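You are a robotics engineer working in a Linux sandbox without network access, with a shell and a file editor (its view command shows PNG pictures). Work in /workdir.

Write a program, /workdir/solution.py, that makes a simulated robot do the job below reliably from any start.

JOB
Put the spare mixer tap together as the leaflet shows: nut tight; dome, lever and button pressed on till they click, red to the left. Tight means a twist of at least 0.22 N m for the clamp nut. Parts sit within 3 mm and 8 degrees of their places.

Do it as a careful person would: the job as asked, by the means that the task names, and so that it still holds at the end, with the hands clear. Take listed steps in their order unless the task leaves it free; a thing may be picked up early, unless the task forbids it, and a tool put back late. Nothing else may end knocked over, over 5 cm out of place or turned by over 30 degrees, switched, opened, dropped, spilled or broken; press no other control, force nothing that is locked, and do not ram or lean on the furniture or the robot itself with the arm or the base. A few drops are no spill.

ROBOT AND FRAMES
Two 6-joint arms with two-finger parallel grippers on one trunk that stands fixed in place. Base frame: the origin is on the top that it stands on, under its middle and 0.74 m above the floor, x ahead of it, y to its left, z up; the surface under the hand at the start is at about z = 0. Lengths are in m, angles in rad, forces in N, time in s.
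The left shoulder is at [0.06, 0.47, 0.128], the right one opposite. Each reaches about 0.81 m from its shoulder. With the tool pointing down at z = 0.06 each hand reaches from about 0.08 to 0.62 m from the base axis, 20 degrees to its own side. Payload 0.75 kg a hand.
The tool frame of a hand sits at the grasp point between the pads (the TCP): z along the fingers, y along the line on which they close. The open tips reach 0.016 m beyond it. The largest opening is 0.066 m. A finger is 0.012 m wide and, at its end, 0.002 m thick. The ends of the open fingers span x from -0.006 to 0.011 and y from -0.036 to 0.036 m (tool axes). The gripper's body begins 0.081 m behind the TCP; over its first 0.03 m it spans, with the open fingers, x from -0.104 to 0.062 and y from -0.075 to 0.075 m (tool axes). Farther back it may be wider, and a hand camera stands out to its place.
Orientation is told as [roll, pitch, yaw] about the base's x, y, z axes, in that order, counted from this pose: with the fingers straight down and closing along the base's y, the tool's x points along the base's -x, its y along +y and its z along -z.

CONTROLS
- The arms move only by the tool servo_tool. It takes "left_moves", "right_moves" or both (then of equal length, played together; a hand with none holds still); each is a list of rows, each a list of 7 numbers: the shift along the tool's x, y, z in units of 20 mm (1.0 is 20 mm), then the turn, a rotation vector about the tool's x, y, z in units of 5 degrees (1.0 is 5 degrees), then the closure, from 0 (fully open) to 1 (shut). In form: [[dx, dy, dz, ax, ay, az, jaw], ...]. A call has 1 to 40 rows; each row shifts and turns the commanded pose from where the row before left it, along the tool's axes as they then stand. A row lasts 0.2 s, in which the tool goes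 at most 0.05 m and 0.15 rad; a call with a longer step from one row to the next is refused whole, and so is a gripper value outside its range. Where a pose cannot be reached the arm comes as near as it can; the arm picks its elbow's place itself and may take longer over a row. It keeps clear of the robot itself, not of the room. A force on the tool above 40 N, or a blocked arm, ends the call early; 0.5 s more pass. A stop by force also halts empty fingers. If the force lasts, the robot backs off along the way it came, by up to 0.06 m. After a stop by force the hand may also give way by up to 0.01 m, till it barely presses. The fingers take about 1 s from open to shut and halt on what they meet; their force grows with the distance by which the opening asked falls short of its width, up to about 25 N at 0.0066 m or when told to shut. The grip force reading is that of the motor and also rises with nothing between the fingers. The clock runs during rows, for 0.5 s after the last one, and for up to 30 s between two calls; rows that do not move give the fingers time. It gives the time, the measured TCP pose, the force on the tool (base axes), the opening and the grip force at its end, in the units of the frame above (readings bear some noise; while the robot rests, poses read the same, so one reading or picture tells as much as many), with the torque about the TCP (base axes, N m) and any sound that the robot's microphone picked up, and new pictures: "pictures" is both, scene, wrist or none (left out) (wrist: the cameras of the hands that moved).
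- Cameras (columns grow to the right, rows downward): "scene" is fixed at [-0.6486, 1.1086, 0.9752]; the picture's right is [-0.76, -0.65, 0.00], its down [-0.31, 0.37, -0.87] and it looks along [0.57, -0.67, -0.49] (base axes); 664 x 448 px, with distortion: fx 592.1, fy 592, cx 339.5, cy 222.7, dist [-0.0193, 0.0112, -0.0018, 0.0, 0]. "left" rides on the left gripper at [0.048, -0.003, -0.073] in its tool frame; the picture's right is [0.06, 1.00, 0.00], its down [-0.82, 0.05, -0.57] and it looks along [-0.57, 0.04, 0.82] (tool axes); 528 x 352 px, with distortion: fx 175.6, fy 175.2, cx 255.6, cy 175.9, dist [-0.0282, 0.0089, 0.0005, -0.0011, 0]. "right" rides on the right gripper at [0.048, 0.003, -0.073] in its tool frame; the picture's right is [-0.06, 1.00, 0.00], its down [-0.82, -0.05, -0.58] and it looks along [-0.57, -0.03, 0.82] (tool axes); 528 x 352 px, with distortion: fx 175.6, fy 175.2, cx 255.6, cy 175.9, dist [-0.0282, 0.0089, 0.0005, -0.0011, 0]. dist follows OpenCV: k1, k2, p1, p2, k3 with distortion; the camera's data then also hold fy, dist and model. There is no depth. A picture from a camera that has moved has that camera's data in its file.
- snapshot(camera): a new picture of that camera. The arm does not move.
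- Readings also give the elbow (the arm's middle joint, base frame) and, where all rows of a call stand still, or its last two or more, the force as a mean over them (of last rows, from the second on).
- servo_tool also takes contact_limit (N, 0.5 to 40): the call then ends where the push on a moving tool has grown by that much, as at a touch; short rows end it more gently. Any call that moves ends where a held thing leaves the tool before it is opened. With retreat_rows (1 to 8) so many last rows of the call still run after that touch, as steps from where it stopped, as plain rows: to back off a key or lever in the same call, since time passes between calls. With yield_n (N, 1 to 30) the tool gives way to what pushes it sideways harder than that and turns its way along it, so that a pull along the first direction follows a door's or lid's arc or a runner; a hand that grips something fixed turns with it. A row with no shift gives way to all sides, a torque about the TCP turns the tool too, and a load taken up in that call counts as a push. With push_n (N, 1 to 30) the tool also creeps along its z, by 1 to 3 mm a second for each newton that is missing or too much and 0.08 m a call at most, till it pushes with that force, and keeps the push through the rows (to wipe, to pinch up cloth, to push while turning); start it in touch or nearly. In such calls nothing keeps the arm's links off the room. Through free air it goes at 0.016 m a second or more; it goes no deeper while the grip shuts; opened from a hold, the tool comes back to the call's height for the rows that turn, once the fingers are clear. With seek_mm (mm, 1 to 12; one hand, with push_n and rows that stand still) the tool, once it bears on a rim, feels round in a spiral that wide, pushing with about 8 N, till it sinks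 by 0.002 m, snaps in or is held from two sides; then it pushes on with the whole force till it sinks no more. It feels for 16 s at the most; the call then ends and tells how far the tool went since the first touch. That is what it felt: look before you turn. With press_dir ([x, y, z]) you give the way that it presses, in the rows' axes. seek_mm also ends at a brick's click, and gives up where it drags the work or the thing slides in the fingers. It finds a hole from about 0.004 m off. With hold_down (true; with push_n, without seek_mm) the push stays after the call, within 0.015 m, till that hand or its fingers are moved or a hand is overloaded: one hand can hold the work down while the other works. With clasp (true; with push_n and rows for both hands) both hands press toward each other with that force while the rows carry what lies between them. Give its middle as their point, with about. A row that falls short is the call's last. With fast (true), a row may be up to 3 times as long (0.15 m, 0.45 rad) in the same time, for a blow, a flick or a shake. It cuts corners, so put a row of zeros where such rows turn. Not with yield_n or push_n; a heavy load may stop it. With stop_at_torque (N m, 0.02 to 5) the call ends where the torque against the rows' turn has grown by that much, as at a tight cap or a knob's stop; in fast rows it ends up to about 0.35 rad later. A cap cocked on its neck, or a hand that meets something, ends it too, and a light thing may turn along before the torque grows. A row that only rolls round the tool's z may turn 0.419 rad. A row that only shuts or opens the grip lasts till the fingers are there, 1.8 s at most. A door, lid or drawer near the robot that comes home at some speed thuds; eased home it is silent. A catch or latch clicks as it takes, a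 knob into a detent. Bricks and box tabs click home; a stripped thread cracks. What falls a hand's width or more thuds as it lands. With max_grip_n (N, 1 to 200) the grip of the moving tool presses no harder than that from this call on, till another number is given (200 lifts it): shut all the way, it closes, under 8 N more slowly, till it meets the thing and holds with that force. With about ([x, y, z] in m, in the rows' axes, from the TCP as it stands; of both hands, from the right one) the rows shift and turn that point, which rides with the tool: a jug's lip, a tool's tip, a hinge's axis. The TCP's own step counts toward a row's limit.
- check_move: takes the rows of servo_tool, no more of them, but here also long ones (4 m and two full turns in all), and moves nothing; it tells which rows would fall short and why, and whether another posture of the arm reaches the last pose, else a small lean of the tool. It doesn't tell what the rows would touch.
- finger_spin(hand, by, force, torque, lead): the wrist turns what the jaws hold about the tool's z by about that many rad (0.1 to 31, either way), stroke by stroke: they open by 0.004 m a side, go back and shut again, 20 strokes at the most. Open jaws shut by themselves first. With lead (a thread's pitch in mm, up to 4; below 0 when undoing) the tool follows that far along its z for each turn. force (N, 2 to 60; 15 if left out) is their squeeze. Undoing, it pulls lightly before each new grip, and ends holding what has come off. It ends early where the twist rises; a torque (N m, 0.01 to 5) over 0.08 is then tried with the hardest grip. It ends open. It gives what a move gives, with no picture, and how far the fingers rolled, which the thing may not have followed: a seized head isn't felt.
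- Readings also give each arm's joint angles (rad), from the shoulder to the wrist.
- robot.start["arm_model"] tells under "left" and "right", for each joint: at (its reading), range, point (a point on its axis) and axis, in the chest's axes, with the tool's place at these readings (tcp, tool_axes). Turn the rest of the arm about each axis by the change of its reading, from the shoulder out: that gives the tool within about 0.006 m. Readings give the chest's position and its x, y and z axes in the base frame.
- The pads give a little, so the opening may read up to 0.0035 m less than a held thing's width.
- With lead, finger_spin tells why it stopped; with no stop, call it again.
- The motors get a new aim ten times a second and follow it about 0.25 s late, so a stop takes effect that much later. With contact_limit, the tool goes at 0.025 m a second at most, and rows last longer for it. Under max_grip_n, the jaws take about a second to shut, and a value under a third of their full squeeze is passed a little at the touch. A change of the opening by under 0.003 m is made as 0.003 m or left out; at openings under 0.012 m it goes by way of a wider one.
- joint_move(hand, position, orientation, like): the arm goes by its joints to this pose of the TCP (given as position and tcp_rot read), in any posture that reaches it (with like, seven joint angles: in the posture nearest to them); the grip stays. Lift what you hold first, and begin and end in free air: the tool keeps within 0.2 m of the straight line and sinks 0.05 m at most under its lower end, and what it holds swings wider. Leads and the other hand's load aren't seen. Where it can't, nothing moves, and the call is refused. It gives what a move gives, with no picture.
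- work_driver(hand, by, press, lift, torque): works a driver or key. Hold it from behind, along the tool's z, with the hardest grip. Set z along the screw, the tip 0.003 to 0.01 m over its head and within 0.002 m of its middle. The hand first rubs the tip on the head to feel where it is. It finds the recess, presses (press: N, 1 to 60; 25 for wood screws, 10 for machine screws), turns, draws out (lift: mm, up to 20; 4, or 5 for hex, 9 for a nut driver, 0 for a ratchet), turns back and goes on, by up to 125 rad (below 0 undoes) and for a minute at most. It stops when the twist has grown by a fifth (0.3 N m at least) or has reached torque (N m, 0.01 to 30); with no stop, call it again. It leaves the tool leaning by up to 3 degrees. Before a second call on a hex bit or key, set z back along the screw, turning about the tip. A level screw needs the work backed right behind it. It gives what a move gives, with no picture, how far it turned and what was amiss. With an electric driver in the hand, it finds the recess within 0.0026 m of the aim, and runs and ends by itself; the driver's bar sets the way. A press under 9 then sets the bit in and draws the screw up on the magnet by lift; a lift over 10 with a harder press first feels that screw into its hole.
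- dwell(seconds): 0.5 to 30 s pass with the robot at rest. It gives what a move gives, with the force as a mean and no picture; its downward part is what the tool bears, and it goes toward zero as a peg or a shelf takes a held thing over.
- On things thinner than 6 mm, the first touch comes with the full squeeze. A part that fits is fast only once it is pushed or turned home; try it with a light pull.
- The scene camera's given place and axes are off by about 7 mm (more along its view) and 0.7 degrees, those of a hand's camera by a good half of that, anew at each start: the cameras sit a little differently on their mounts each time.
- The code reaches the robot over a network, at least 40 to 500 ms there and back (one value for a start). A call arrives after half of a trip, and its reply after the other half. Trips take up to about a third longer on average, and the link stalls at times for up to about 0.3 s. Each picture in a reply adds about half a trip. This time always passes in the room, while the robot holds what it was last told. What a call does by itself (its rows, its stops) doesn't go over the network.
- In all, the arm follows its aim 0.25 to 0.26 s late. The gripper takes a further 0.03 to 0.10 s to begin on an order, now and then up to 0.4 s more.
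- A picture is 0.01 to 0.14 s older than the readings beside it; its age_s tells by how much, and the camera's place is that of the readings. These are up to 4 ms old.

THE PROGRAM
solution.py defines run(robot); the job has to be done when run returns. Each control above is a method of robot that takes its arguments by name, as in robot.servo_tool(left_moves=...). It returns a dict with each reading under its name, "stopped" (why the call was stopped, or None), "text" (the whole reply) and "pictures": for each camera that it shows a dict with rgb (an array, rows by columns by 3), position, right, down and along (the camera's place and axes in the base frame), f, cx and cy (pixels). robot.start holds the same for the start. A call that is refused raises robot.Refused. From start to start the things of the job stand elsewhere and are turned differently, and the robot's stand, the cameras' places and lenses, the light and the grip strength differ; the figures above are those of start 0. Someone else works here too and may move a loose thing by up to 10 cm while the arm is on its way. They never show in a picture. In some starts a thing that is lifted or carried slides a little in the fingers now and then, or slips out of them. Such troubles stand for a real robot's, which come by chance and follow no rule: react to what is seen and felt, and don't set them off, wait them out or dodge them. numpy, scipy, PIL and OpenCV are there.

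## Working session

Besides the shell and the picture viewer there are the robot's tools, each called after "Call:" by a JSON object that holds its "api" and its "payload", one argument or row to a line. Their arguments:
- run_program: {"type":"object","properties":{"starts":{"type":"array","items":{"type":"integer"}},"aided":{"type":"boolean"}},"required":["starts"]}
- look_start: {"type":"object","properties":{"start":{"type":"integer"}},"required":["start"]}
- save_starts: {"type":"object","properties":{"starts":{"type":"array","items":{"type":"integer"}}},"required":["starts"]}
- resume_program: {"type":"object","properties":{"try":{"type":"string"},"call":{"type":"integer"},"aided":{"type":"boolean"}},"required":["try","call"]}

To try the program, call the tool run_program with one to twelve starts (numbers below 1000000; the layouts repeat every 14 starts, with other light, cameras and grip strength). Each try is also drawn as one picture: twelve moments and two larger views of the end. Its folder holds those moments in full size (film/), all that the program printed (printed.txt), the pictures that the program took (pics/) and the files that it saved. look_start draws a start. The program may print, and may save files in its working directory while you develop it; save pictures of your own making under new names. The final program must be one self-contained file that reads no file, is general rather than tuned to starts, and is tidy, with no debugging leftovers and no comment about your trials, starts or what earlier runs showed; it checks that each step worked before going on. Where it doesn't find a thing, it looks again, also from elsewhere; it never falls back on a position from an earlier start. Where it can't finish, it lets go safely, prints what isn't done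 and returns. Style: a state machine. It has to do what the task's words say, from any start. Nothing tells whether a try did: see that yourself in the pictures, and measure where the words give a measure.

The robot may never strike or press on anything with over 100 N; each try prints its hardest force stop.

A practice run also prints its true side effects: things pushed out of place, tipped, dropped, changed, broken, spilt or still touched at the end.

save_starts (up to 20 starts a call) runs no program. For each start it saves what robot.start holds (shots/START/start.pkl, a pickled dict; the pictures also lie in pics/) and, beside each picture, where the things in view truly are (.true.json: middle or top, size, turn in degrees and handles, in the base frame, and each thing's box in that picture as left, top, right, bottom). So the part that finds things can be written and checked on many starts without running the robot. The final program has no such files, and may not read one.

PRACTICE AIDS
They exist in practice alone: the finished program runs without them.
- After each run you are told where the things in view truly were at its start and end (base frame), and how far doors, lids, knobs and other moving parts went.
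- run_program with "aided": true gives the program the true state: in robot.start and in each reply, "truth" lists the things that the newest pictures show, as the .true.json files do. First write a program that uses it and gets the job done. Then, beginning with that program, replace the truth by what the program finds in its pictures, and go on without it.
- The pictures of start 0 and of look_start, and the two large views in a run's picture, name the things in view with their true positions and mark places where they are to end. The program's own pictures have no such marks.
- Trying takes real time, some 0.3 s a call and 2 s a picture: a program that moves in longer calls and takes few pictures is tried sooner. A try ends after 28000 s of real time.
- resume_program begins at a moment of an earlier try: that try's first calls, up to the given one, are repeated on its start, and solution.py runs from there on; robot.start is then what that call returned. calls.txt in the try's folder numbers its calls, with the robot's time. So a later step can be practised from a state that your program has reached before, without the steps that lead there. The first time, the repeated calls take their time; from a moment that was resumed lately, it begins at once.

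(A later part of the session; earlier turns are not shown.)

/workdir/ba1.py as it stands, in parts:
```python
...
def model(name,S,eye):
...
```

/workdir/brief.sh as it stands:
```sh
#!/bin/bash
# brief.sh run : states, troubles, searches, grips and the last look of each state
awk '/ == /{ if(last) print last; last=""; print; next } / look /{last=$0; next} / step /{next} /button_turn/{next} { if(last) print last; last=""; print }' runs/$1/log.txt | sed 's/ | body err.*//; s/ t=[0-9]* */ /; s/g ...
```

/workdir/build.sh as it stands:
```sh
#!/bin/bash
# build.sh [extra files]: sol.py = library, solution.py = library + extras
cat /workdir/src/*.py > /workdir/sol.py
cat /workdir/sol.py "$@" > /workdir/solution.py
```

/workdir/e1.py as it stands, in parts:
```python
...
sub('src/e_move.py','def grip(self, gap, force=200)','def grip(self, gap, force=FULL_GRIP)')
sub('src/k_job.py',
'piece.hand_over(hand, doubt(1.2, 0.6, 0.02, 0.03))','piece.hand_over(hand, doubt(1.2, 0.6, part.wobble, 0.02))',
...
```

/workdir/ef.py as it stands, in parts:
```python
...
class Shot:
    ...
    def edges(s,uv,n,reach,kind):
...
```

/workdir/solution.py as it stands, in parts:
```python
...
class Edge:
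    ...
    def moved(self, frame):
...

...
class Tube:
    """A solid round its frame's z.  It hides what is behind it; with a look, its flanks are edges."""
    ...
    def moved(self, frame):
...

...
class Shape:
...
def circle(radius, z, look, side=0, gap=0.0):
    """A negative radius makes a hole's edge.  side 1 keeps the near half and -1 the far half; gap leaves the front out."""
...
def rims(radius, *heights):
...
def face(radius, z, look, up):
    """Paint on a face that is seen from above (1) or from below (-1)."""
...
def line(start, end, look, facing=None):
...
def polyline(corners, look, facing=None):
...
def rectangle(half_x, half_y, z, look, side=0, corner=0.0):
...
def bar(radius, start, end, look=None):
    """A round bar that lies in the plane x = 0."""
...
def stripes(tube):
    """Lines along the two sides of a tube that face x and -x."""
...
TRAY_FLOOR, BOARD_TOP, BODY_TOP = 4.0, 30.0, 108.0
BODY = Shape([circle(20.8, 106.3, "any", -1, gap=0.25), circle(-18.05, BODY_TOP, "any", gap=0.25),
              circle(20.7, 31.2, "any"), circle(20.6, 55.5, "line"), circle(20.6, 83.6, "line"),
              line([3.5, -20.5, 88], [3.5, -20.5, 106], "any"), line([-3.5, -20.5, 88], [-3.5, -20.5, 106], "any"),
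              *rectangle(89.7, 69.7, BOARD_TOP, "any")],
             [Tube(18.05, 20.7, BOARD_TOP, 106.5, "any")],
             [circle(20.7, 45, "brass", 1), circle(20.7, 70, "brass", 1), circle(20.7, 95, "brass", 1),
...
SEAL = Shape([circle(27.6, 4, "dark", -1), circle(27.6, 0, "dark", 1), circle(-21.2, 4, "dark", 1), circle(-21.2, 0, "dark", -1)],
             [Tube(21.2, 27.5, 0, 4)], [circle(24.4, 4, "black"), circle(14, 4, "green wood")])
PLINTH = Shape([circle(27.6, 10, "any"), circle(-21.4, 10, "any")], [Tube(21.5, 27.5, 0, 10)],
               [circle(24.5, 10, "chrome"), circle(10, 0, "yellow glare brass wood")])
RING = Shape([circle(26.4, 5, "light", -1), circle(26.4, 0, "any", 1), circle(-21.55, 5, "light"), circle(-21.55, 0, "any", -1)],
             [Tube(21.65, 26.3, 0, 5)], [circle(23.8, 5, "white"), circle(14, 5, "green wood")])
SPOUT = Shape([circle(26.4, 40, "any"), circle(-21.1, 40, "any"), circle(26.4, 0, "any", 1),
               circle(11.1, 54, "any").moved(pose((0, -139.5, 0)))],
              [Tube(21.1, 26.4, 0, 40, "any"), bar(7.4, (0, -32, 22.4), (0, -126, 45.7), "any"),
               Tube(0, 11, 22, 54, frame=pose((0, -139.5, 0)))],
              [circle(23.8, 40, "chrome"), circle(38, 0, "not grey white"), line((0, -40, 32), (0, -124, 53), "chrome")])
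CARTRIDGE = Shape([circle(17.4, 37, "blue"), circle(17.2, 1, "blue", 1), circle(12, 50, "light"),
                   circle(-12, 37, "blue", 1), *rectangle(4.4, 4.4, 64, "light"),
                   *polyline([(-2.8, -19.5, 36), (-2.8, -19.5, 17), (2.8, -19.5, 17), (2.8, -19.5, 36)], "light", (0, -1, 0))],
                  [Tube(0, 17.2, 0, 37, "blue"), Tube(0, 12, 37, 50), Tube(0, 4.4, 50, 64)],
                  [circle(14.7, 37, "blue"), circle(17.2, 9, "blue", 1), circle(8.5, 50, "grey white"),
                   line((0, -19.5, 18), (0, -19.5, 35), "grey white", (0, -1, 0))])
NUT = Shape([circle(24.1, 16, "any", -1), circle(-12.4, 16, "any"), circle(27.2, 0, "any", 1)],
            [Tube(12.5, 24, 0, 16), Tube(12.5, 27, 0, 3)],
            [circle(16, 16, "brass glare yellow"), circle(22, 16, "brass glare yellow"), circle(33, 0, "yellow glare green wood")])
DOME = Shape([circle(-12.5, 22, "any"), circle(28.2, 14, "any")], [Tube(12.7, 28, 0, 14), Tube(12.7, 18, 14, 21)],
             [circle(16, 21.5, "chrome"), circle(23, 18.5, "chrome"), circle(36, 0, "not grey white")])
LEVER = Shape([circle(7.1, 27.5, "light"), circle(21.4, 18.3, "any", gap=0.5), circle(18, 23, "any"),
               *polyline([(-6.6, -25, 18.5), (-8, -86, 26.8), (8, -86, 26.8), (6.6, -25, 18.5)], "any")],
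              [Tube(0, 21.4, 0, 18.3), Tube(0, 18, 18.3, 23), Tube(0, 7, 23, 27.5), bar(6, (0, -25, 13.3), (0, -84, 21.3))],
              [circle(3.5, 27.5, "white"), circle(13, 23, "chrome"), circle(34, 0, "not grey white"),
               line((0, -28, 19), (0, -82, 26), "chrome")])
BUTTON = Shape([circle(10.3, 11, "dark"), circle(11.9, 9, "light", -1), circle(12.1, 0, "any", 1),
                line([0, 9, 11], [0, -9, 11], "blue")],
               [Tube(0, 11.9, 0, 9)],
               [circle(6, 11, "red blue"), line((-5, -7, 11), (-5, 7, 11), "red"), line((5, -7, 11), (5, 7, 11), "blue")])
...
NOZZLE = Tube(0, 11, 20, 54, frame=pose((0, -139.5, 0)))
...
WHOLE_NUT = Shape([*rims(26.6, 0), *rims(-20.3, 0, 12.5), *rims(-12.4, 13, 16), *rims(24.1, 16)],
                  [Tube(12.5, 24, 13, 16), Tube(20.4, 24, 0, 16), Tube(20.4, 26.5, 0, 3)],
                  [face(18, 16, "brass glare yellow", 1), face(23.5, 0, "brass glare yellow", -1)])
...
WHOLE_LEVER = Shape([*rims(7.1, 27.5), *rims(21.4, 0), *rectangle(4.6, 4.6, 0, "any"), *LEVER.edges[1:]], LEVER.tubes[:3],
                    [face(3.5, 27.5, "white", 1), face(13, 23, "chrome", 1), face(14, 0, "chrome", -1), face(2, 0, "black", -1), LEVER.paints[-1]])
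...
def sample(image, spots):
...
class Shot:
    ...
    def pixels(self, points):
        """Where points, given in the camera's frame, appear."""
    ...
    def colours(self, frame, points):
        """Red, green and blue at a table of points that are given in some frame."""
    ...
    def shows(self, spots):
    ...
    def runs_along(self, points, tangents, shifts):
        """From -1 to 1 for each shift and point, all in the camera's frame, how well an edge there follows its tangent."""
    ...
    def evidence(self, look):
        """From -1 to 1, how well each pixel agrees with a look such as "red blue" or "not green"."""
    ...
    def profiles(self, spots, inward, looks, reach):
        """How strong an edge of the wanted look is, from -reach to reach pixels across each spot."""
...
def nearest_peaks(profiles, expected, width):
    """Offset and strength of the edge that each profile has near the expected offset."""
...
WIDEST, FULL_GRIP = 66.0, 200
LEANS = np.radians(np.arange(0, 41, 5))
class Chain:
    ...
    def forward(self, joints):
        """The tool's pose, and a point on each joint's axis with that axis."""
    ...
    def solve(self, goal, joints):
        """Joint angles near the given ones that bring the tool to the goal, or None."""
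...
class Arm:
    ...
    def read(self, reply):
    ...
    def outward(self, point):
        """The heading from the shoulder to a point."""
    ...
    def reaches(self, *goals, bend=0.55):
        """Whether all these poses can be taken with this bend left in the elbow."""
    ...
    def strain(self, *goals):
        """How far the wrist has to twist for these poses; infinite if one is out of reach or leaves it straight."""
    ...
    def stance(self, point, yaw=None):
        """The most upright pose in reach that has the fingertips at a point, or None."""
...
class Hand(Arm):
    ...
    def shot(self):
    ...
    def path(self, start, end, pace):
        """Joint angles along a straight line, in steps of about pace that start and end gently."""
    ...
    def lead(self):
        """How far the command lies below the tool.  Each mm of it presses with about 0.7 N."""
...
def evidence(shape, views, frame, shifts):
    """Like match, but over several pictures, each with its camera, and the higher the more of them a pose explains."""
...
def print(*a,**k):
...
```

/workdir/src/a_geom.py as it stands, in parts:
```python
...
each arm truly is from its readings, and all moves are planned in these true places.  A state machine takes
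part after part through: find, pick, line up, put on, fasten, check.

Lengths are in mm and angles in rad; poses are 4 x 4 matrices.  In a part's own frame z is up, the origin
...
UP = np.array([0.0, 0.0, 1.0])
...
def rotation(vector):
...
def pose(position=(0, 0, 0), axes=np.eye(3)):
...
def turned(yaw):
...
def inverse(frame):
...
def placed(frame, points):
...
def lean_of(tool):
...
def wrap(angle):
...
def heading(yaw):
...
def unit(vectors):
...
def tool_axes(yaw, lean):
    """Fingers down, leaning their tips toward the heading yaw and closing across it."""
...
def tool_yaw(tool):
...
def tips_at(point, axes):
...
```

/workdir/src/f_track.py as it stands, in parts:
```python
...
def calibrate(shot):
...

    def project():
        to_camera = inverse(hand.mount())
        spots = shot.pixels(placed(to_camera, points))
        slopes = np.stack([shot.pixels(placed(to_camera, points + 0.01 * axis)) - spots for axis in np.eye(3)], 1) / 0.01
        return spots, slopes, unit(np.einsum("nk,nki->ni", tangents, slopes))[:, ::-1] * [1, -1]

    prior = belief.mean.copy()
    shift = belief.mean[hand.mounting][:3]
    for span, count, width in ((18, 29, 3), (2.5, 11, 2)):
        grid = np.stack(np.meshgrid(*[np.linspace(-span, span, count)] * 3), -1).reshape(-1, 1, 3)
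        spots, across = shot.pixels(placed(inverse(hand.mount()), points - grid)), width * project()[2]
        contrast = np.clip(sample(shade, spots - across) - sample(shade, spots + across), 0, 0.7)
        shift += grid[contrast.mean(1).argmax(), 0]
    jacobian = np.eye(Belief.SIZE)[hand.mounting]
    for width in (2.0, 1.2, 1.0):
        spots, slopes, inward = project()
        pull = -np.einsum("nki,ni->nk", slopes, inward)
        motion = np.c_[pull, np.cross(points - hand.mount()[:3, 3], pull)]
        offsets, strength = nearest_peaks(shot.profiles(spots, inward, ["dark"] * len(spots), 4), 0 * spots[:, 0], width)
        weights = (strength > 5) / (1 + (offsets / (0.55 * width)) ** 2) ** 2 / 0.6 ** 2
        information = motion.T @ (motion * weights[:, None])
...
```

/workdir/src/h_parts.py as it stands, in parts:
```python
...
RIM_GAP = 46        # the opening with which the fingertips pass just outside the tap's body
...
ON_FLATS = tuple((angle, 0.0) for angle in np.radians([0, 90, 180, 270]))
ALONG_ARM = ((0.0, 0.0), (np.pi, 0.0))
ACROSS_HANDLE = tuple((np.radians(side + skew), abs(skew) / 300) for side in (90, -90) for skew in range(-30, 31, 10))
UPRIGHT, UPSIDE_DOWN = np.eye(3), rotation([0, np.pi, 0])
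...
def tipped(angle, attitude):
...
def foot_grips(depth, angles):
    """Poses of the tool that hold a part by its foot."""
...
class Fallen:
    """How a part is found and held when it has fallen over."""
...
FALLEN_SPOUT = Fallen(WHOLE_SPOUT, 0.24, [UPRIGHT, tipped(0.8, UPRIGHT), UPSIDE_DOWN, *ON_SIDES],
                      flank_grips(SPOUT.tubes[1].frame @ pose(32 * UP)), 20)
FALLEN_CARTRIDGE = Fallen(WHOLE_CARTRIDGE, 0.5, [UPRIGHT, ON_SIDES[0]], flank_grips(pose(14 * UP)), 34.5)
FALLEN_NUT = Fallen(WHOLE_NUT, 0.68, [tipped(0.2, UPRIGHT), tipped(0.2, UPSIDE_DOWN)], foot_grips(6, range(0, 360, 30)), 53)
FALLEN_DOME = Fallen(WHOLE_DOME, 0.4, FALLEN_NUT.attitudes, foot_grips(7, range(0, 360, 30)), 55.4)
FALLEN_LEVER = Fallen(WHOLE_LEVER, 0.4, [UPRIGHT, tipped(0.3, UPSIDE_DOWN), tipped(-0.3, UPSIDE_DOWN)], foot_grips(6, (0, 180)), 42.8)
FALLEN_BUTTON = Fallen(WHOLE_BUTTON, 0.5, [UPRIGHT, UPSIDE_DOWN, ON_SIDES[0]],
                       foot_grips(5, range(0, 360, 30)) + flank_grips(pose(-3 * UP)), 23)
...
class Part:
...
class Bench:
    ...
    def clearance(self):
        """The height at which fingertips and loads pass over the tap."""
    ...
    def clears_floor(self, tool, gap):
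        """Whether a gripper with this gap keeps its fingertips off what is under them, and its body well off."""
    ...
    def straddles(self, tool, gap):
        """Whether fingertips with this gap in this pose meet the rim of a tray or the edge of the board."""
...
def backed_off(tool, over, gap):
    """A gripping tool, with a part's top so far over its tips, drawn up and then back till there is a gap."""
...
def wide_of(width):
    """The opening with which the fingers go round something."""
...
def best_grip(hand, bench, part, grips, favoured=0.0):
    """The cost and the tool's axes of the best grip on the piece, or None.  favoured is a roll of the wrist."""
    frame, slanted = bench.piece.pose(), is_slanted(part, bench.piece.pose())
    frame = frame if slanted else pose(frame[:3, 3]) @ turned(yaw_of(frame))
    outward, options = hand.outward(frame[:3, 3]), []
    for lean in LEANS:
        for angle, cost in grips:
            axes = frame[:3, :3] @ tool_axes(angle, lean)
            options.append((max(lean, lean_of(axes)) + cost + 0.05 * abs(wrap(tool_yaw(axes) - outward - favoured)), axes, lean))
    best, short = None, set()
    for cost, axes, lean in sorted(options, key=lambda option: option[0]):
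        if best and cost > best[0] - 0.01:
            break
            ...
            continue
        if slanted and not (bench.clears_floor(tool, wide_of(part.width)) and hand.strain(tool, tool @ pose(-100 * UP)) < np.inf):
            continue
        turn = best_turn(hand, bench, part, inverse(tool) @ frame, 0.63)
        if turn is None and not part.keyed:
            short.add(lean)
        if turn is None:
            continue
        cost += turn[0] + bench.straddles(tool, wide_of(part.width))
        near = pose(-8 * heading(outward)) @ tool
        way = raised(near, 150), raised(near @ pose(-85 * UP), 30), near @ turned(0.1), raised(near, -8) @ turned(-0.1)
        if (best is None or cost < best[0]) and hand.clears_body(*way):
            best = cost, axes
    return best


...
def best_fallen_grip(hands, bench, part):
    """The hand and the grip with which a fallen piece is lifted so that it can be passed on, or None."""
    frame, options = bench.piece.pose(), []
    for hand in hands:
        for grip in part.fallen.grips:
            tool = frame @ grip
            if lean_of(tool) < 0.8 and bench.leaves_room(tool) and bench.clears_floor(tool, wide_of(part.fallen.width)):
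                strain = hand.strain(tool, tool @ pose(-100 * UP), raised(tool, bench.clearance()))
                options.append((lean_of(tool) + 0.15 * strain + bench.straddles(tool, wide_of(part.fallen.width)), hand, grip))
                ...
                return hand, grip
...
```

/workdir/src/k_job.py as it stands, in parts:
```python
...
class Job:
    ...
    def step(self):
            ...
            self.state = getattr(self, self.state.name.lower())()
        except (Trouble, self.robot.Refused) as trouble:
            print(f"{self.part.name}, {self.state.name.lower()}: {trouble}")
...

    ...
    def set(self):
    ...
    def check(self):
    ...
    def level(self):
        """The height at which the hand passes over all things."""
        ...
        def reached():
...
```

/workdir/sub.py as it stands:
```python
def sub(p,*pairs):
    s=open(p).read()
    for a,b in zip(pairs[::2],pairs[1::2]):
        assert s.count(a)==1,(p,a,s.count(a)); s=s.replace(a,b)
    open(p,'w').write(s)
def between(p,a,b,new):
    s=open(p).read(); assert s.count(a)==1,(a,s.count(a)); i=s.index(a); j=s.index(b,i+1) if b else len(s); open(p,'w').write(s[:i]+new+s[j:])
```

```bash
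cd /workdir; r=$(ls runs | tail -1); echo $r; ./brief.sh $r 150 | awk '/cartridge FIND/{f=1} f' | head -70
```

```text
082_start5
256 == cartridge FIND
259 look r y0.94 body:0.87 |
259 search [(0.46, 329, -176, -59)]
259 fallen 1 [(0.85, 344, -176, 18, 91), (0.63, 317, -177, 19, 88), (0.23, 417, -201, 36, 12)]
268 look r y0.96 body:0.88 |
268 fallen 3 [(0.69, 344, -178, 24, 88), (0.69, 344, -178, 24, 89), (0.02, 331, -183, 37, 18)]
268 look r y1.0 body:0.91 cartridge:0.78 | centre err [ 0.1 3.7 -3.5] tilt 91 true 90
268 == cartridge LIFT_FALLEN
282 look r y0.92 cartridge:0.67 | centre err [ 0. 2.6 -3.1] tilt 90 true 90
283 grip (0, 200) -> 33.9
 >> 89 servo_tool ['stopped in row 8 (right hand): the held thing left the tool
cartridge, lift_fallen: stopped in row 8 (right hand): the held thing left the tool
285 == cartridge RECOVER
286 grip (14.0,) -> 14.0
287 == cartridge FIND
289 look r y0.9 body:0.83 |
289 search [(0.39, 314, -179, 12)]
289 fallen 1 [(0.67, 323, -176, 21, 84), (0.59, 245, -222, 71, 7), (0.57, 244, -224, 59, 5)]
298 look r y0.92 body:1.0 |
298 fallen 3 [(0.72, 323, -178, 23, 89), (0.31, 298, -179, 20, 98), (0.06, 309, -176, 37, 22)]
298 look r y1.0 body:1.0 cartridge:0.83 | centre err [-0.1 0.3 -2.8] tilt 91 true 90
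298 == cartridge LIFT_FALLEN
311 look r y0.86 body:0.65 cartridge:0.69 | centre err [-0.3 0.5 -2.4] tilt 90 true 90
312 grip (0, 200) -> 33.300000000000004
315 look r y0.92 body:0.74 cartridge:0.72 | centre err [ 1. 0.4 -2. ] tilt 92 true 90
315 == cartridge HAND_OVER
330 look l y0.61 body:0.79 cartridge:0.76 | centre err [-1.5 3.7 -0.6] tilt 38 true 37
331 grip (0, 200) -> 10.1
332 grip (66.0,) -> 66.10000000000001
336 look l g0.82 body:0.81 cartridge:0.75 | centre err [-6.9 -0.3 -2.1] tilt 16 true 18
341 grip (21.9,) -> 22.0
342 == cartridge FIND
344 look l g0.76 |
344 search []
344 fallen 1 [(0.47, 354, 280, 22, 82), (0.46, 353, 280, 24, 78), (0.31, 353, 302, 36, 13)]
353 look l g0.81 |
353 fallen 3 [(0.92, 353, 283, 20, 88), (0.92, 353, 283, 20, 88), (0.04, 355, 298, 36, 11)]
353 look l g0.83 cartridge:0.81 | centre err [-8. -1.1 -5.7] tilt 90 true 90
353 == cartridge LIFT_FALLEN
367 look l g0.82 body:0.92 cartridge:0.54 | centre err [-9.7 -1.9 -2.3] tilt 90 true 90
368 grip (0, 200) -> 33.6
371 look l g0.83 body:0.86 cartridge:0.71 | centre err [-9.3 -2.4 -1.7] tilt 92 true 90
371 == cartridge HAND_OVER
387 look r g0.77 body:0.64 cartridge:0.69 | centre err [-5. 2.7 3.1] tilt 42 true 43
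388 grip (0, 200) -> 10.9
389 grip (66.0,) -> 65.5
393 look r y0.98 body:0.56 cartridge:0.83 | cartridge err [2.4 2.5 2.5] y16 true z156 tilt1
398 grip (21.9,) -> 21.7
399 == cartridge FIND
401 look r y0.81 body:0.97 |
401 search [(0.82, 293, -328, 34)]
410 look r y1.0 cartridge:0.88 | cartridge err [1.2 2.9 0.6] y-86 true z4 tilt0
410 fallen 3 [(0.84, 291, -329, 37, 0), (0.84, 291, -329, 37, 0), (-0.12, 299, -340, 28, 90)]
413 look r y0.85 body:0.89 cartridge:0.86 | cartridge err [4.6 2.5 0.6] y-87 true z4 tilt0
413 key_turn None
416 look r y0.98 body:0.92 cartridge:0.86 | cartridge err [2.9 2.2 0.6] y-88 true z4 tilt0
416 key_turn None
419 look r y0.86 cartridge:0.82 | cartridge err [2.6 2.2 0.7] y-89 true z4 tilt0
419 key_turn None
422 look r y0.89 body:0.87 cartridge:0.81 | cartridge err [2.2 4.1 0.6] y-91 true z4 tilt0
422 key_turn 92
422 look r y0.89 body:0.87 cartridge:0.84 | cartridge err [2.2 4.1 0.6] y2 true z4 tilt0
422 == cartridge PICK
433 look r y0.79 body:1.0 cartridge:0.64 | cartridge err [1.8 4.2 0.5] y1 true z4 tilt0
434 grip (0, 200) -> 8.0
437 look r y0.91 cartridge:0.88 | cartridge err [2.3 3.9 1. ] y1 true z48 tilt0
437 == cartridge CARRY
441 look r g0.81 y0.91 body:0.69 cartridge:0.86 ON [ -0. 0.7 119.9] y0.2 t0.4 | cartridge err [-2.7 0.9 2.5] y1 true z118 tilt0
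446 grip (21.9,) -> 22.0
447 == END waiting 1
```

```bash
cd /workdir && cp -r src bak/src_082 && ./build.sh && awk 'length>120{n++} length>130{m++} END{print n,m,NR}' solution.py && awk 'length>125{print FILENAME":"FNR": "length}' src/*.py | tr '\n' ' ' && python3 - <<'EOF'
import ast,re,collections
s=open('solution.py').read(); t=ast.parse(s)
words=collections.Counter(re.findall(r'[A-Za-z_]\w*',s))
defs=[n.name for n in ast.walk(t) if isinstance(n,(ast.FunctionDef,ast.ClassDef))]+[x.id for n in t.body if isinstance(n,ast.Assign) for x in ast.walk(n) if isinstance(x,ast.Name) and isinstance(x.ctx,ast.Store)]
print('\nonce:',[d for d in defs if words[d]<2])
for f in ast.walk(t):
    if isinstance(f,ast.FunctionDef):
        st={x.id for x in ast.walk(f) if isinstance(x,ast.Name) and isinstance(x.ctx,ast.Store)}|{a.arg for a in f.args.args}
        ld={x.id for x in ast.walk(f) if isinstance(x,ast.Name) and isinstance(x.ctx,ast.Load)}
        u=st-ld-{'_','self'}
        if u: print(f.name,u)
EOF
```

```text
52 16 2163
src/b_shapes.py:155: 139 src/b_shapes.py:174: 130 src/b_shapes.py:178: 129 src/b_shapes.py:187: 127 src/b_shapes.py:193: 131 src/b_shapes.py:211: 134 src/b_shapes.py:218: 144 src/b_shapes.py:221: 147 src/b_shapes.py:222: 126 src/b_shapes.py:223: 139 src/e_hand.py:144: 130 src/e_move.py:19: 137 src/e_move.py:28: 141 src/e_move.py:48: 130 src/g_search.py:16: 128 src/g_search.py:24: 136 src/g_tumble.py:11: 132 src/g_tumble.py:16: 129 src/h_parts.py:18: 137 src/h_parts.py:44: 134 src/h_parts.py:87: 131 src/h_parts.py:89: 129 src/h_parts.py:92: 142 src/h_parts.py:93: 129 src/h_parts.py:127: 131 src/h_parts.py:129: 132 src/h_parts.py:291: 129 src/h_parts.py:304: 129 src/h_parts.py:312: 130 src/h_parts.py:340: 130 src/h_parts.py:357: 127 
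once: ['__add__', 'lift_fallen', 'carry', 'recover', 'give_up']
calibrate {'shift'}
```

```bash
cd /workdir && awk 'length>120{f=FILENAME; sub("src/","",f); print substr(f,1,4)":"FNR":"$0}' src/*.py
```

```text
b_sh:104:    """A negative radius makes a hole's edge.  side 1 keeps the near half and -1 the far half; gap leaves the front out."""
b_sh:155:    return [line(tube.outer * side + UP * tube.bottom, tube.outer * side + UP * tube.top, "any", side).moved(tube.frame) for side in sides]
b_sh:174:SEAL = Shape([circle(27.6, 4, "dark", -1), circle(27.6, 0, "dark", 1), circle(-21.2, 4, "dark", 1), circle(-21.2, 0, "dark", -1)],
b_sh:178:RING = Shape([circle(26.4, 5, "light", -1), circle(26.4, 0, "any", 1), circle(-21.55, 5, "light"), circle(-21.55, 0, "any", -1)],
b_sh:184:              [circle(23.8, 40, "chrome"), circle(38, 0, "not grey white"), line((0, -40, 32), (0, -124, 53), "chrome")])
b_sh:187:                   *polyline([(-2.8, -19.5, 36), (-2.8, -19.5, 17), (2.8, -19.5, 17), (2.8, -19.5, 36)], "light", (0, -1, 0))],
b_sh:193:            [circle(16, 16, "brass glare yellow"), circle(22, 16, "brass glare yellow"), circle(33, 0, "yellow glare green wood")])
b_sh:198:              [Tube(0, 21.4, 0, 18.3), Tube(0, 18, 18.3, 23), Tube(0, 7, 23, 27.5), bar(6, (0, -25, 13.3), (0, -84, 21.3))],
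b_sh:204:               [circle(6, 11, "red blue"), line((-5, -7, 11), (-5, 7, 11), "red"), line((5, -7, 11), (5, 7, 11), "blue")])
b_sh:208:WHOLE_SPOUT = Shape([*rims(26.4, 0, 40), *rims(-21.1, 0, 40), *(edge.moved(NOZZLE.frame) for edge in rims(11.1, 20, 54)),
b_sh:211:                     *(line((x, -40, 24.4 + z), (x, -124, 45.2 + z), "chrome", (x, 0, z)) for x in (-5.5, 5.5) for z in (-5.5, 5.5))])
b_sh:218:WHOLE_DOME = Shape([*rims(27.5, 0), *rims(28.2, 14), *rims(-12.5, 22)], [Tube(26.4, 28, 0, 14), Tube(22, 27, 14, 17), Tube(12.7, 22, 18, 19.5)],
b_sh:220:WHOLE_LEVER = Shape([*rims(7.1, 27.5), *rims(21.4, 0), *rectangle(4.6, 4.6, 0, "any"), *LEVER.edges[1:]], LEVER.tubes[:3],
b_sh:221:                    [face(3.5, 27.5, "white", 1), face(13, 23, "chrome", 1), face(14, 0, "chrome", -1), face(2, 0, "black", -1), LEVER.paints[-1]])
b_sh:222:WHOLE_BUTTON = Shape([*rims(10.3, 11), *rims(11.9, 0, 9), *rims(-7.5, 0)], [Tube(0, 11.9, 0, 9, "any"), Tube(0, 10.3, 9, 11)],
b_sh:223:                     [face(6, 11, "red blue", 1), face(9.6, 0, "white", -1), face(4, 0, "white grey", -1), circle(12, 4, "white grey", 1)])
c_sh:73:        return cv2.GaussianBlur(np.dstack([yy - xx, -2 * xy]) * (self.free / (xx + yy + 0.04 ** 2))[..., None], (0, 0), 0.6)
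c_sh:76:        """From -1 to 1 for each shift and point, all in the camera's frame, how well an edge there follows its tangent."""
e_ha:16:        self.tool = pose(1000 * (model["tcp"] + chest), Rotation.from_matrix(np.transpose(model["tool_axes"])).as_matrix())
e_ha:144:        if any(joints is None or joints[2] < 0.6 or joints[4] < 0.4 for joints in postures) or np.ptp(postures, axis=0).max() > 1:
e_ha:151:        return next((tool for tool in (tips_at(point, tool_axes(yaw, lean)) for lean in LEANS) if self.reaches(tool)), None)
e_mo:19:        return {self.side + "_moves": [np.r_[shift / 20, np.degrees(turn) / 5, 1 - self.gap / WIDEST].tolist() for shift, turn in steps]}
e_mo:28:            frames += [pose(last[:3, 3] + share * shift, rotation(share * turn) @ last[:3, :3]) for share in np.arange(1, count + 1) / count]
e_mo:48:        way = [self.chain.forward(joints)[0] for start, end in zip(stops, stops[1:]) for joints in np.linspace(start, end, 5)[1:]]
e_mo:66:            joints = self.chain.solve(pose(first + share * (last - first), self.chain.forward(between)[0][:3, :3]), between)
e_mo:115:        """Goes down through goal_at(height) to the end, a click, or till it presses with that lead.  Returns the height."""
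f_tr:21:        slopes = np.stack([shot.pixels(near[seen] + 0.01 * axis) - self.spots for axis in to_camera[:3, :3].T], 1) / 0.01
f_tr:58:            found = strength ** 2 / (strength ** 2 + 5.0 ** 2) / (1 + ((offsets - motion @ step) / (0.55 * width)) ** 2) ** 2
f_tr:100:        slopes = np.stack([shot.pixels(placed(to_camera, points + 0.01 * axis)) - spots for axis in np.eye(3)], 1) / 0.01
f_tr:115:        offsets, strength = nearest_peaks(shot.profiles(spots, inward, ["dark"] * len(spots), 4), 0 * spots[:, 0], width)
g_se:16:        score += shot.runs_along(placed(to_camera, points), tangents @ to_camera[:3, :3].T, shifts).sum(1) / max(len(points), 1)
g_se:24:    key, flank = (np.log(10 + shot.colours(frame, [[radius * heading(angle) + UP * z for z in heights] for angle in angles])[0].mean(1))
g_se:33:    red, _, blue = shot.colours(frame, [[radius * heading(angle) + UP * 11 for radius in (5, 6, 7, 8)] for angle in angles])
g_se:55:        if np.hypot(*(centre - middle)[:2]) < radius + 35 and shot.shows(shot.pixels(near)).any() and near[:, 2].min() > 60:
g_tu:11:        weights = np.linalg.norm(np.cross(tangents, unit(eye - points)), axis=1) * shot.shows(shot.pixels(near)) * (near[:, 2] > 40)
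g_tu:16:            total += 0.3 * sample(shot.evidence(looks[number == paint][0]), spots[:, number == paint]).mean(1) / len(set(number))
h_pa:18:    leans = [rotation(UP * angle) @ rotation([0, lean, 0]) for angle in np.radians(angles) for lean in np.radians([-30, -15, 0, 15, 30])]
h_pa:42:FALLEN_NUT = Fallen(WHOLE_NUT, 0.68, [tipped(0.2, UPRIGHT), tipped(0.2, UPSIDE_DOWN)], foot_grips(6, range(0, 360, 30)), 53)
h_pa:44:FALLEN_LEVER = Fallen(WHOLE_LEVER, 0.4, [UPRIGHT, tipped(0.3, UPSIDE_DOWN), tipped(-0.3, UPSIDE_DOWN)], foot_grips(6, (0, 180)), 42.8)
h_pa:87:    Part("swivel spout", SPOUT, 0.8, 1, 40, 108, 51, 51, 36, 3, 52.5, (RIM_GAP, 40), ALONG_ARM, swivels=True, fallen=FALLEN_SPOUT),
h_pa:89:    Part("cartridge", CARTRIDGE, 0.68, -1, 64, 108, 84, 74, 56, 4, 7.9, (17, 50), ON_FLATS, keyed=True, fallen=FALLEN_CARTRIDGE),
h_pa:92:    Part("lever", LEVER, 0.85, -1, 28, 138, 124.5, 123.5, 10, 5, 42.8, (24, 23), ACROSS_HANDLE, keyed=True, clicks=True, fallen=FALLEN_LEVER),
h_pa:93:    Part("index button", BUTTON, 0.95, 1, 11, 152, 147, 146, 7, 2, 23, (6, 11), swivels=True, clicks=True, fallen=FALLEN_BUTTON),
h_pa:127:        shapes = [(part.shape if part.height > 20 or number > len(self.seated) - 3 else replace(part.shape, edges=[])).moved(frame)
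h_pa:129:        self.tap.shape = replace(sum(shapes, BODY), paints=[*BODY.paints[-2:], shapes[-1].paints[0], circle(48, BOARD_TOP, "wood")])
h_pa:143:        for thing, size, top in zip(self.landmarks, [(97, 137), (97, 137), (90, 70)], [TRAY_FLOOR, TRAY_FLOOR, BOARD_TOP]):
h_pa:291:        if hand.reaches(*(tap @ pose(UP * z) @ turned(turn) @ inverse(held) for z in (bench.clearance(), part.rest)), bend=bend):
h_pa:304:            options.append((max(lean, lean_of(axes)) + cost + 0.05 * abs(wrap(tool_yaw(axes) - outward - favoured)), axes, lean))
h_pa:312:        if slanted and not (bench.clears_floor(tool, wide_of(part.width)) and hand.strain(tool, tool @ pose(-100 * UP)) < np.inf):
h_pa:340:                    strain = max(giver.strain(frame @ inverse(held)), taker.strain(tool, frame @ backed_off(grip, part.over, 80)))
h_pa:357:                options.append((lean_of(tool) + 0.15 * strain + bench.straddles(tool, wide_of(part.fallen.width)), hand, grip))
k_jo:345:                tool = hand.stance(place * [1, 1, 0] + rotation(UP * outward) @ (*offset, max(self.level(), 150)), outward)
```

```bash
cd /workdir && cp solution.py /tmp/before.py && cat > /tmp/tidy.py <<'EOF'
import sys; sys.path.insert(0,'/workdir')
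from sub import *
import glob
def lines(prefix,table):
    p=glob.glob('/workdir/src/'+prefix+'*')[0]; L=open(p).read().split('\n')
    for k in sorted(table,key=lambda k:-(k if isinstance(k,int) else k[0])):
        a,b=(k,k) if isinstance(k,int) else k
        L[a-1:b]=table[k].split('\n')
    open(p,'w').write('\n'.join(L))
lines('b_sh',{
104:'''    """A level edge; with a negative radius, that of a hole.

    side 1 keeps the near half and -1 the far half; gap leaves the front out."""''',
155:'''    feet = [(tube.outer * side, side) for side in sides]
    return [line(foot + UP * tube.bottom, foot + UP * tube.top, "any", side).moved(tube.frame) for foot, side in feet]''',
174:'''SEAL = Shape([circle(27.6, 4, "dark", -1), circle(27.6, 0, "dark", 1),
              circle(-21.2, 4, "dark", 1), circle(-21.2, 0, "dark", -1)],''',
178:'''RING = Shape([circle(26.4, 5, "light", -1), circle(26.4, 0, "any", 1),
              circle(-21.55, 5, "light"), circle(-21.55, 0, "any", -1)],''',
184:'''              [circle(23.8, 40, "chrome"), circle(38, 0, "not grey white"),
               line((0, -40, 32), (0, -124, 53), "chrome")])''',
187:'''                   *polyline([(-2.8, -19.5, 36), (-2.8, -19.5, 17), (2.8, -19.5, 17), (2.8, -19.5, 36)],
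                             "light", (0, -1, 0))],''',
193:'''            [circle(16, 16, "brass glare yellow"), circle(22, 16, "brass glare yellow"),
             circle(33, 0, "yellow glare green wood")])''',
198:'''              [Tube(0, 21.4, 0, 18.3), Tube(0, 18, 18.3, 23), Tube(0, 7, 23, 27.5),
               bar(6, (0, -25, 13.3), (0, -84, 21.3))],''',
204:'''               [circle(6, 11, "red blue"),
                line((-5, -7, 11), (-5, 7, 11), "red"), line((5, -7, 11), (5, 7, 11), "blue")])''',
(208,211):'''WHOLE_SPOUT = Shape([*rims(26.4, 0, 40), *rims(-21.1, 0, 40),
                     *(edge.moved(NOZZLE.frame) for edge in rims(11.1, 20, 54)),
                     *stripes(SPOUT.tubes[0]), *stripes(NOZZLE)],
                    [*SPOUT.tubes[:2], NOZZLE],
                    [face(23.8, 40, "chrome", 1), face(23.8, 0, "chrome", -1),
                     *(line((x, -40, 24.4 + z), (x, -124, 45.2 + z), "chrome", (x, 0, z))
                       for x in (-5.5, 5.5) for z in (-5.5, 5.5))])''',
218:'''WHOLE_DOME = Shape([*rims(27.5, 0), *rims(28.2, 14), *rims(-12.5, 22)],
                   [Tube(26.4, 28, 0, 14), Tube(22, 27, 14, 17), Tube(12.7, 22, 18, 19.5)],''',
(220,223):'''WHOLE_LEVER = Shape([*rims(7.1, 27.5), *rims(21.4, 0), *rectangle(4.6, 4.6, 0, "any"), *LEVER.edges[1:]],
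                    LEVER.tubes[:3],
                    [face(3.5, 27.5, "white", 1), face(13, 23, "chrome", 1),
                     face(14, 0, "chrome", -1), face(2, 0, "black", -1), LEVER.paints[-1]])
WHOLE_BUTTON = Shape([*rims(10.3, 11), *rims(11.9, 0, 9), *rims(-7.5, 0)],
                     [Tube(0, 11.9, 0, 9, "any"), Tube(0, 10.3, 9, 11)],
                     [face(6, 11, "red blue", 1), face(9.6, 0, "white", -1),
                      face(4, 0, "white grey", -1), circle(12, 4, "white grey", 1)])'''})
lines('c_sh',{73:'''        scale = self.free / (xx + yy + 0.04 ** 2)
        return cv2.GaussianBlur(np.dstack([yy - xx, -2 * xy]) * scale[..., None], (0, 0), 0.6)''',
76:'''        """From -1 to 1 for each shift and point in the camera's frame, how well an edge there follows its tangent."""'''})
lines('e_ha',{16:'''        tool = Rotation.from_matrix(np.transpose(model["tool_axes"])).as_matrix()
        self.tool = pose(1000 * (model["tcp"] + chest), tool)''',
144:'''        if any(joints is None or joints[2] < 0.6 or joints[4] < 0.4 for joints in postures):
            return np.inf
        if np.ptp(postures, axis=0).max() > 1:''',
151:'''        tools = (tips_at(point, tool_axes(yaw, lean)) for lean in LEANS)
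        return next(filter(self.reaches, tools), None)'''})
lines('e_mo',{19:'''        rows = [np.r_[shift / 20, np.degrees(turn) / 5, 1 - self.gap / WIDEST].tolist() for shift, turn in steps]
        return {self.side + "_moves": rows}''',
28:'''            frames += [pose(last[:3, 3] + share * shift, rotation(share * turn) @ last[:3, :3])
                       for share in np.arange(1, count + 1) / count]''',
48:'''        way = [self.chain.forward(joints)[0]
               for start, end in zip(stops, stops[1:]) for joints in np.linspace(start, end, 5)[1:]]''',
66:'''            axes = self.chain.forward(between)[0][:3, :3]
            joints = self.chain.solve(pose(first + share * (last - first), axes), between)''',
115:'''        """Goes down through goal_at(height) to the end, to a click, or till it presses with that lead.

        Returns the height reached."""'''})
lines('f_tr',{21:'''        slopes = np.stack([shot.pixels(near[seen] + 0.01 * axis) - self.spots
                           for axis in to_camera[:3, :3].T], 1) / 0.01''',
58:'''            misfit = (offsets - motion @ step) / (0.55 * width)
            found = strength ** 2 / (strength ** 2 + 5.0 ** 2) / (1 + misfit ** 2) ** 2''',
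100:'''        slopes = np.stack([shot.pixels(placed(to_camera, points + 0.01 * axis)) - spots
                           for axis in np.eye(3)], 1) / 0.01''',
115:'''        profiles = shot.profiles(spots, inward, ["dark"] * len(spots), 4)
        offsets, strength = nearest_peaks(profiles, np.zeros(len(spots)), width)'''})
sub('/workdir/src/f_track.py','    shift = belief.mean[hand.mounting][:3]\n','','        shift += grid[','        belief.mean[hand.mounting][:3] += grid[')
lines('g_se',{16:'''        edges = shot.runs_along(placed(to_camera, points), tangents @ to_camera[:3, :3].T, shifts)
        score += edges.sum(1) / max(len(points), 1)''',
(24,26):'''
    def lightness(radius, heights):
        red = shot.colours(frame, [[radius * heading(angle) + UP * z for z in heights] for angle in angles])[0]
        return np.log(10 + red.mean(1))

    key, flank = lightness(19.3, range(20, 33, 2)), lightness(17.2, range(4, 12, 2))
    contrast = np.convolve(key - flank, np.ones(7) / 7, "valid")''',
33:'''    spokes = [[radius * heading(angle) + UP * 11 for radius in (5, 6, 7, 8)] for angle in angles]
    red, _, blue = shot.colours(frame, spokes)''',
55:'''        in_view = shot.shows(shot.pixels(near)).any() and near[:, 2].min() > 60
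        if in_view and np.hypot(*(centre - middle)[:2]) < radius + 35:'''})
lines('g_tu',{11:'''        in_view = shot.shows(shot.pixels(near)) & (near[:, 2] > 40)
        weights = in_view * np.linalg.norm(np.cross(tangents, unit(eye - points)), axis=1)''',
16:'''            agreement = sample(shot.evidence(looks[number == paint][0]), spots[:, number == paint])
            total += 0.3 * agreement.mean(1) / len(set(number))'''})
lines('h_pa',{18:'''    leans = [rotation(UP * angle) @ rotation([0, lean, 0])
             for angle in np.radians(angles) for lean in np.radians([-30, -15, 0, 15, 30])]''',
42:'''FALLEN_NUT = Fallen(WHOLE_NUT, 0.68, [tipped(0.2, UPRIGHT), tipped(0.2, UPSIDE_DOWN)],
                    foot_grips(6, range(0, 360, 30)), 53)''',
44:'''FALLEN_LEVER = Fallen(WHOLE_LEVER, 0.4, [UPRIGHT, tipped(0.3, UPSIDE_DOWN), tipped(-0.3, UPSIDE_DOWN)],
                      foot_grips(6, (0, 180)), 42.8)''',
(84,93):'''    Part("base seal", SEAL, score=1.0, side=1, height=4, rim=108, rest=107, seat=32,
         hold=2, depth=3.2, width=5, press=(RIM_GAP, 4), force=15, aside=24, pad=8),
    Part("chrome plinth", PLINTH, score=0.88, side=-1, height=10, rim=108, rest=36, seat=36,
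         hold=7, depth=2, width=54.7, press=(RIM_GAP, 10)),
    Part("lower bearing ring", RING, score=1.0, side=1, height=5, rim=108, rest=46, seat=46,
         hold=2.5, depth=4.5, width=52, press=(RIM_GAP, 5), force=15, pad=8),
    Part("swivel spout", SPOUT, score=0.8, side=1, height=40, rim=108, rest=51, seat=51,
         hold=36, depth=3, width=52.5, press=(RIM_GAP, 40), grips=ALONG_ARM, swivels=True, fallen=FALLEN_SPOUT),
    Part("upper bearing ring", RING, score=1.0, side=1, height=5, rim=108, rest=91, seat=91,
         hold=2.5, depth=4.5, width=52, press=(RIM_GAP, 5), force=15, pad=8),
    Part("cartridge", CARTRIDGE, score=0.68, side=-1, height=64, rim=108, rest=84, seat=74,
         hold=56, depth=4, width=7.9, press=(17, 50), grips=ON_FLATS, keyed=True, fallen=FALLEN_CARTRIDGE),
    Part("clamp nut", NUT, score=0.9, side=-1, height=16, rim=113, rest=102, seat=97.3,
         hold=10, depth=4, width=48, press=(36, 16), fallen=FALLEN_NUT),
    Part("chrome dome", DOME, score=0.76, side=-1, height=22, rim=114, rest=101, seat=100,
         hold=8, depth=3, width=55.4, press=(29, 22), clicks=True, fallen=FALLEN_DOME),
    Part("lever", LEVER, score=0.85, side=-1, height=28, rim=138, rest=124.5, seat=123.5,
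         hold=10, depth=5, width=42.8, press=(24, 23), grips=ACROSS_HANDLE, keyed=True, clicks=True,
         fallen=FALLEN_LEVER),
    Part("index button", BUTTON, score=0.95, side=1, height=11, rim=152, rest=147, seat=146,
         hold=7, depth=2, width=23, press=(6, 11), swivels=True, clicks=True, fallen=FALLEN_BUTTON),''',
(127,129):'''        shapes = []
        for number, (part, frame) in enumerate(self.seated):
            distinct = part.height > 20 or number > len(self.seated) - 3
            shapes.append((part.shape if distinct else replace(part.shape, edges=[])).moved(frame))
        paints = [*BODY.paints[-2:], shapes[-1].paints[0], circle(48, BOARD_TOP, "wood")]
        self.tap.shape = replace(sum(shapes, BODY), paints=paints)''',
143:'''        surfaces = [((97, 137), TRAY_FLOOR), ((97, 137), TRAY_FLOOR), ((90, 70), BOARD_TOP)]
        for thing, (size, top) in zip(self.landmarks, surfaces):''',
291:'''        tools = [tap @ pose(UP * height) @ turned(turn) @ inverse(held) for height in (bench.clearance(), part.rest)]
        if hand.reaches(*tools, bend=bend):''',
304:'''            roll = abs(wrap(tool_yaw(axes) - outward - favoured))
            options.append((max(lean, lean_of(axes)) + cost + 0.05 * roll, axes, lean))''',
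312:'''        if slanted and not (bench.clears_floor(tool, gap) and hand.strain(tool, tool @ pose(-100 * UP)) < np.inf):''',
340:'''                    strain = max(giver.strain(frame @ inverse(held)),
                                 taker.strain(tool, frame @ backed_off(grip, part.over, 80)))''',
357:'''                options.append((lean_of(tool) + 0.15 * strain + bench.straddles(tool, gap), hand, grip))'''})
sub('/workdir/src/h_parts.py','    outward, options = hand.outward(frame[:3, 3]), []','    outward, gap, options = hand.outward(frame[:3, 3]), wide_of(part.width), []',
'bench.straddles(tool, wide_of(part.width))','bench.straddles(tool, gap)',
'    frame, options = bench.piece.pose(), []','    frame, gap, options = bench.piece.pose(), wide_of(part.fallen.width), []',
'bench.clears_floor(tool, wide_of(part.fallen.width))','bench.clears_floor(tool, gap)')
lines('k_jo',{345:'''                spot = place * [1, 1, 0] + rotation(UP * outward) @ (*offset, max(self.level(), 150))
                tool = hand.stance(spot, outward)'''})
sub('/workdir/src/k_job.py','except (Trouble, self.robot.Refused) as','except (Trouble, self.robot.Refused, np.linalg.LinAlgError) as')
sub('/workdir/src/a_geom.py','''part after part through: find, pick, line up, put on, fasten, check.
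''','''part after part through: find, pick, carry, set, fasten, check.  After a trouble it looks for the part again;
one that has fallen over is lifted as it lies and passed to the other hand, which takes it the right way up.
''')
for p in sorted(glob.glob('/workdir/src/*.py')):
    s=open(p).read().strip('\n')+'\n'
    open(p,'w').write(s if p.endswith('k_job.py') else s+'\n\n')
EOF
python3 /tmp/tidy.py && ./build.sh && awk 'length>120{print FNR": "$0}' solution.py; python3 - <<'EOF'
import importlib.util,numpy as np,dataclasses
def load(p,n):
    import sys
    s=importlib.util.spec_from_file_location(n,p); m=importlib.util.module_from_spec(s); sys.modules[n]=m; s.loader.exec_module(m); return m
a,b=load('/tmp/before.py','a'),load('/workdir/solution.py','b')
np.set_printoptions(threshold=10**9)
print([k for k,v in vars(a).items() if k.isupper() and repr(v)!=repr(vars(b)[k])])
EOF
grep -n -B4 -A2 '^# -----------------' solution.py | grep -c '^[0-9]*-$'; sed -n '/^def key_turn/,/^def square/p; /def strain/,/^class Trouble/p; /def restack/,/def clearance/p' solution.py
```

```text
[]
36
    def strain(self, *goals):
        """How far the wrist has to twist for these poses; infinite if one is out of reach or leaves it straight."""
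        postures = [self.posture(goal) for goal in goals]
        if any(joints is None or joints[2] < 0.6 or joints[4] < 0.4 for joints in postures):
            return np.inf
        if np.ptp(postures, axis=0).max() > 1:
            return np.inf
        return np.abs(postures)[:, 3:].max()

    def stance(self, point, yaw=None):
        """The most upright pose in reach that has the fingertips at a point, or None."""
        yaw = self.outward(point) if yaw is None else yaw
        tools = (tips_at(point, tool_axes(yaw, lean)) for lean in LEANS)
        return next(filter(self.reaches, tools), None)


class Trouble(Exception):
def key_turn(shot, frame):
    """The turn that brings a cartridge's key to the light strip on its flank; None if this side shows none."""
    eye = placed(inverse(frame), shot.hand.camera()[:3, 3])
    angles = np.arctan2(eye[1], eye[0]) + np.radians(np.arange(-44, 45, 2))

    def lightness(radius, heights):
        red = shot.colours(frame, [[radius * heading(angle) + UP * z for z in heights] for angle in angles])[0]
        return np.log(10 + red.mean(1))

    key, flank = lightness(19.3, range(20, 33, 2)), lightness(17.2, range(4, 12, 2))
    contrast = np.convolve(key - flank, np.ones(7) / 7, "valid")
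    return angles[3 + contrast.argmax()] + np.pi / 2 if contrast.max() > 0.6 else None


def button_turn(shot, frame):
    """The turn that brings a button's halves to the red and the blue in a picture; None if they are not clear."""
    angles = np.linspace(0, 2 * np.pi, 90, endpoint=False)
    spokes = [[radius * heading(angle) + UP * 11 for radius in (5, 6, 7, 8)] for angle in angles]
    red, _, blue = shot.colours(frame, spokes)
    toward_blue = np.mean(np.tanh(5 * np.log((blue + 10) / (red + 10)) + 0.5).mean(1) * np.exp(1j * angles))
    return np.angle(toward_blue) if abs(toward_blue) > 0.52 else None


def square(half, count):
    def restack(self):
        """Gives the tap the shape that it has with the seated parts on it.  Thin ones blur into the stack."""
        shapes = []
        for number, (part, frame) in enumerate(self.seated):
            distinct = part.height > 20 or number > len(self.seated) - 3
            shapes.append((part.shape if distinct else replace(part.shape, edges=[])).moved(frame))
        paints = [*BODY.paints[-2:], shapes[-1].paints[0], circle(48, BOARD_TOP, "wood")]
        self.tap.shape = replace(sum(shapes, BODY), paints=paints)
        self.tap.score = 0.5

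    def clearance(self):
```

```bash
cd /workdir && cp -r src bak/src_083 && ./build.sh dev.py x5.py && python3 -c "import solution"
```

```text
(no output)
```

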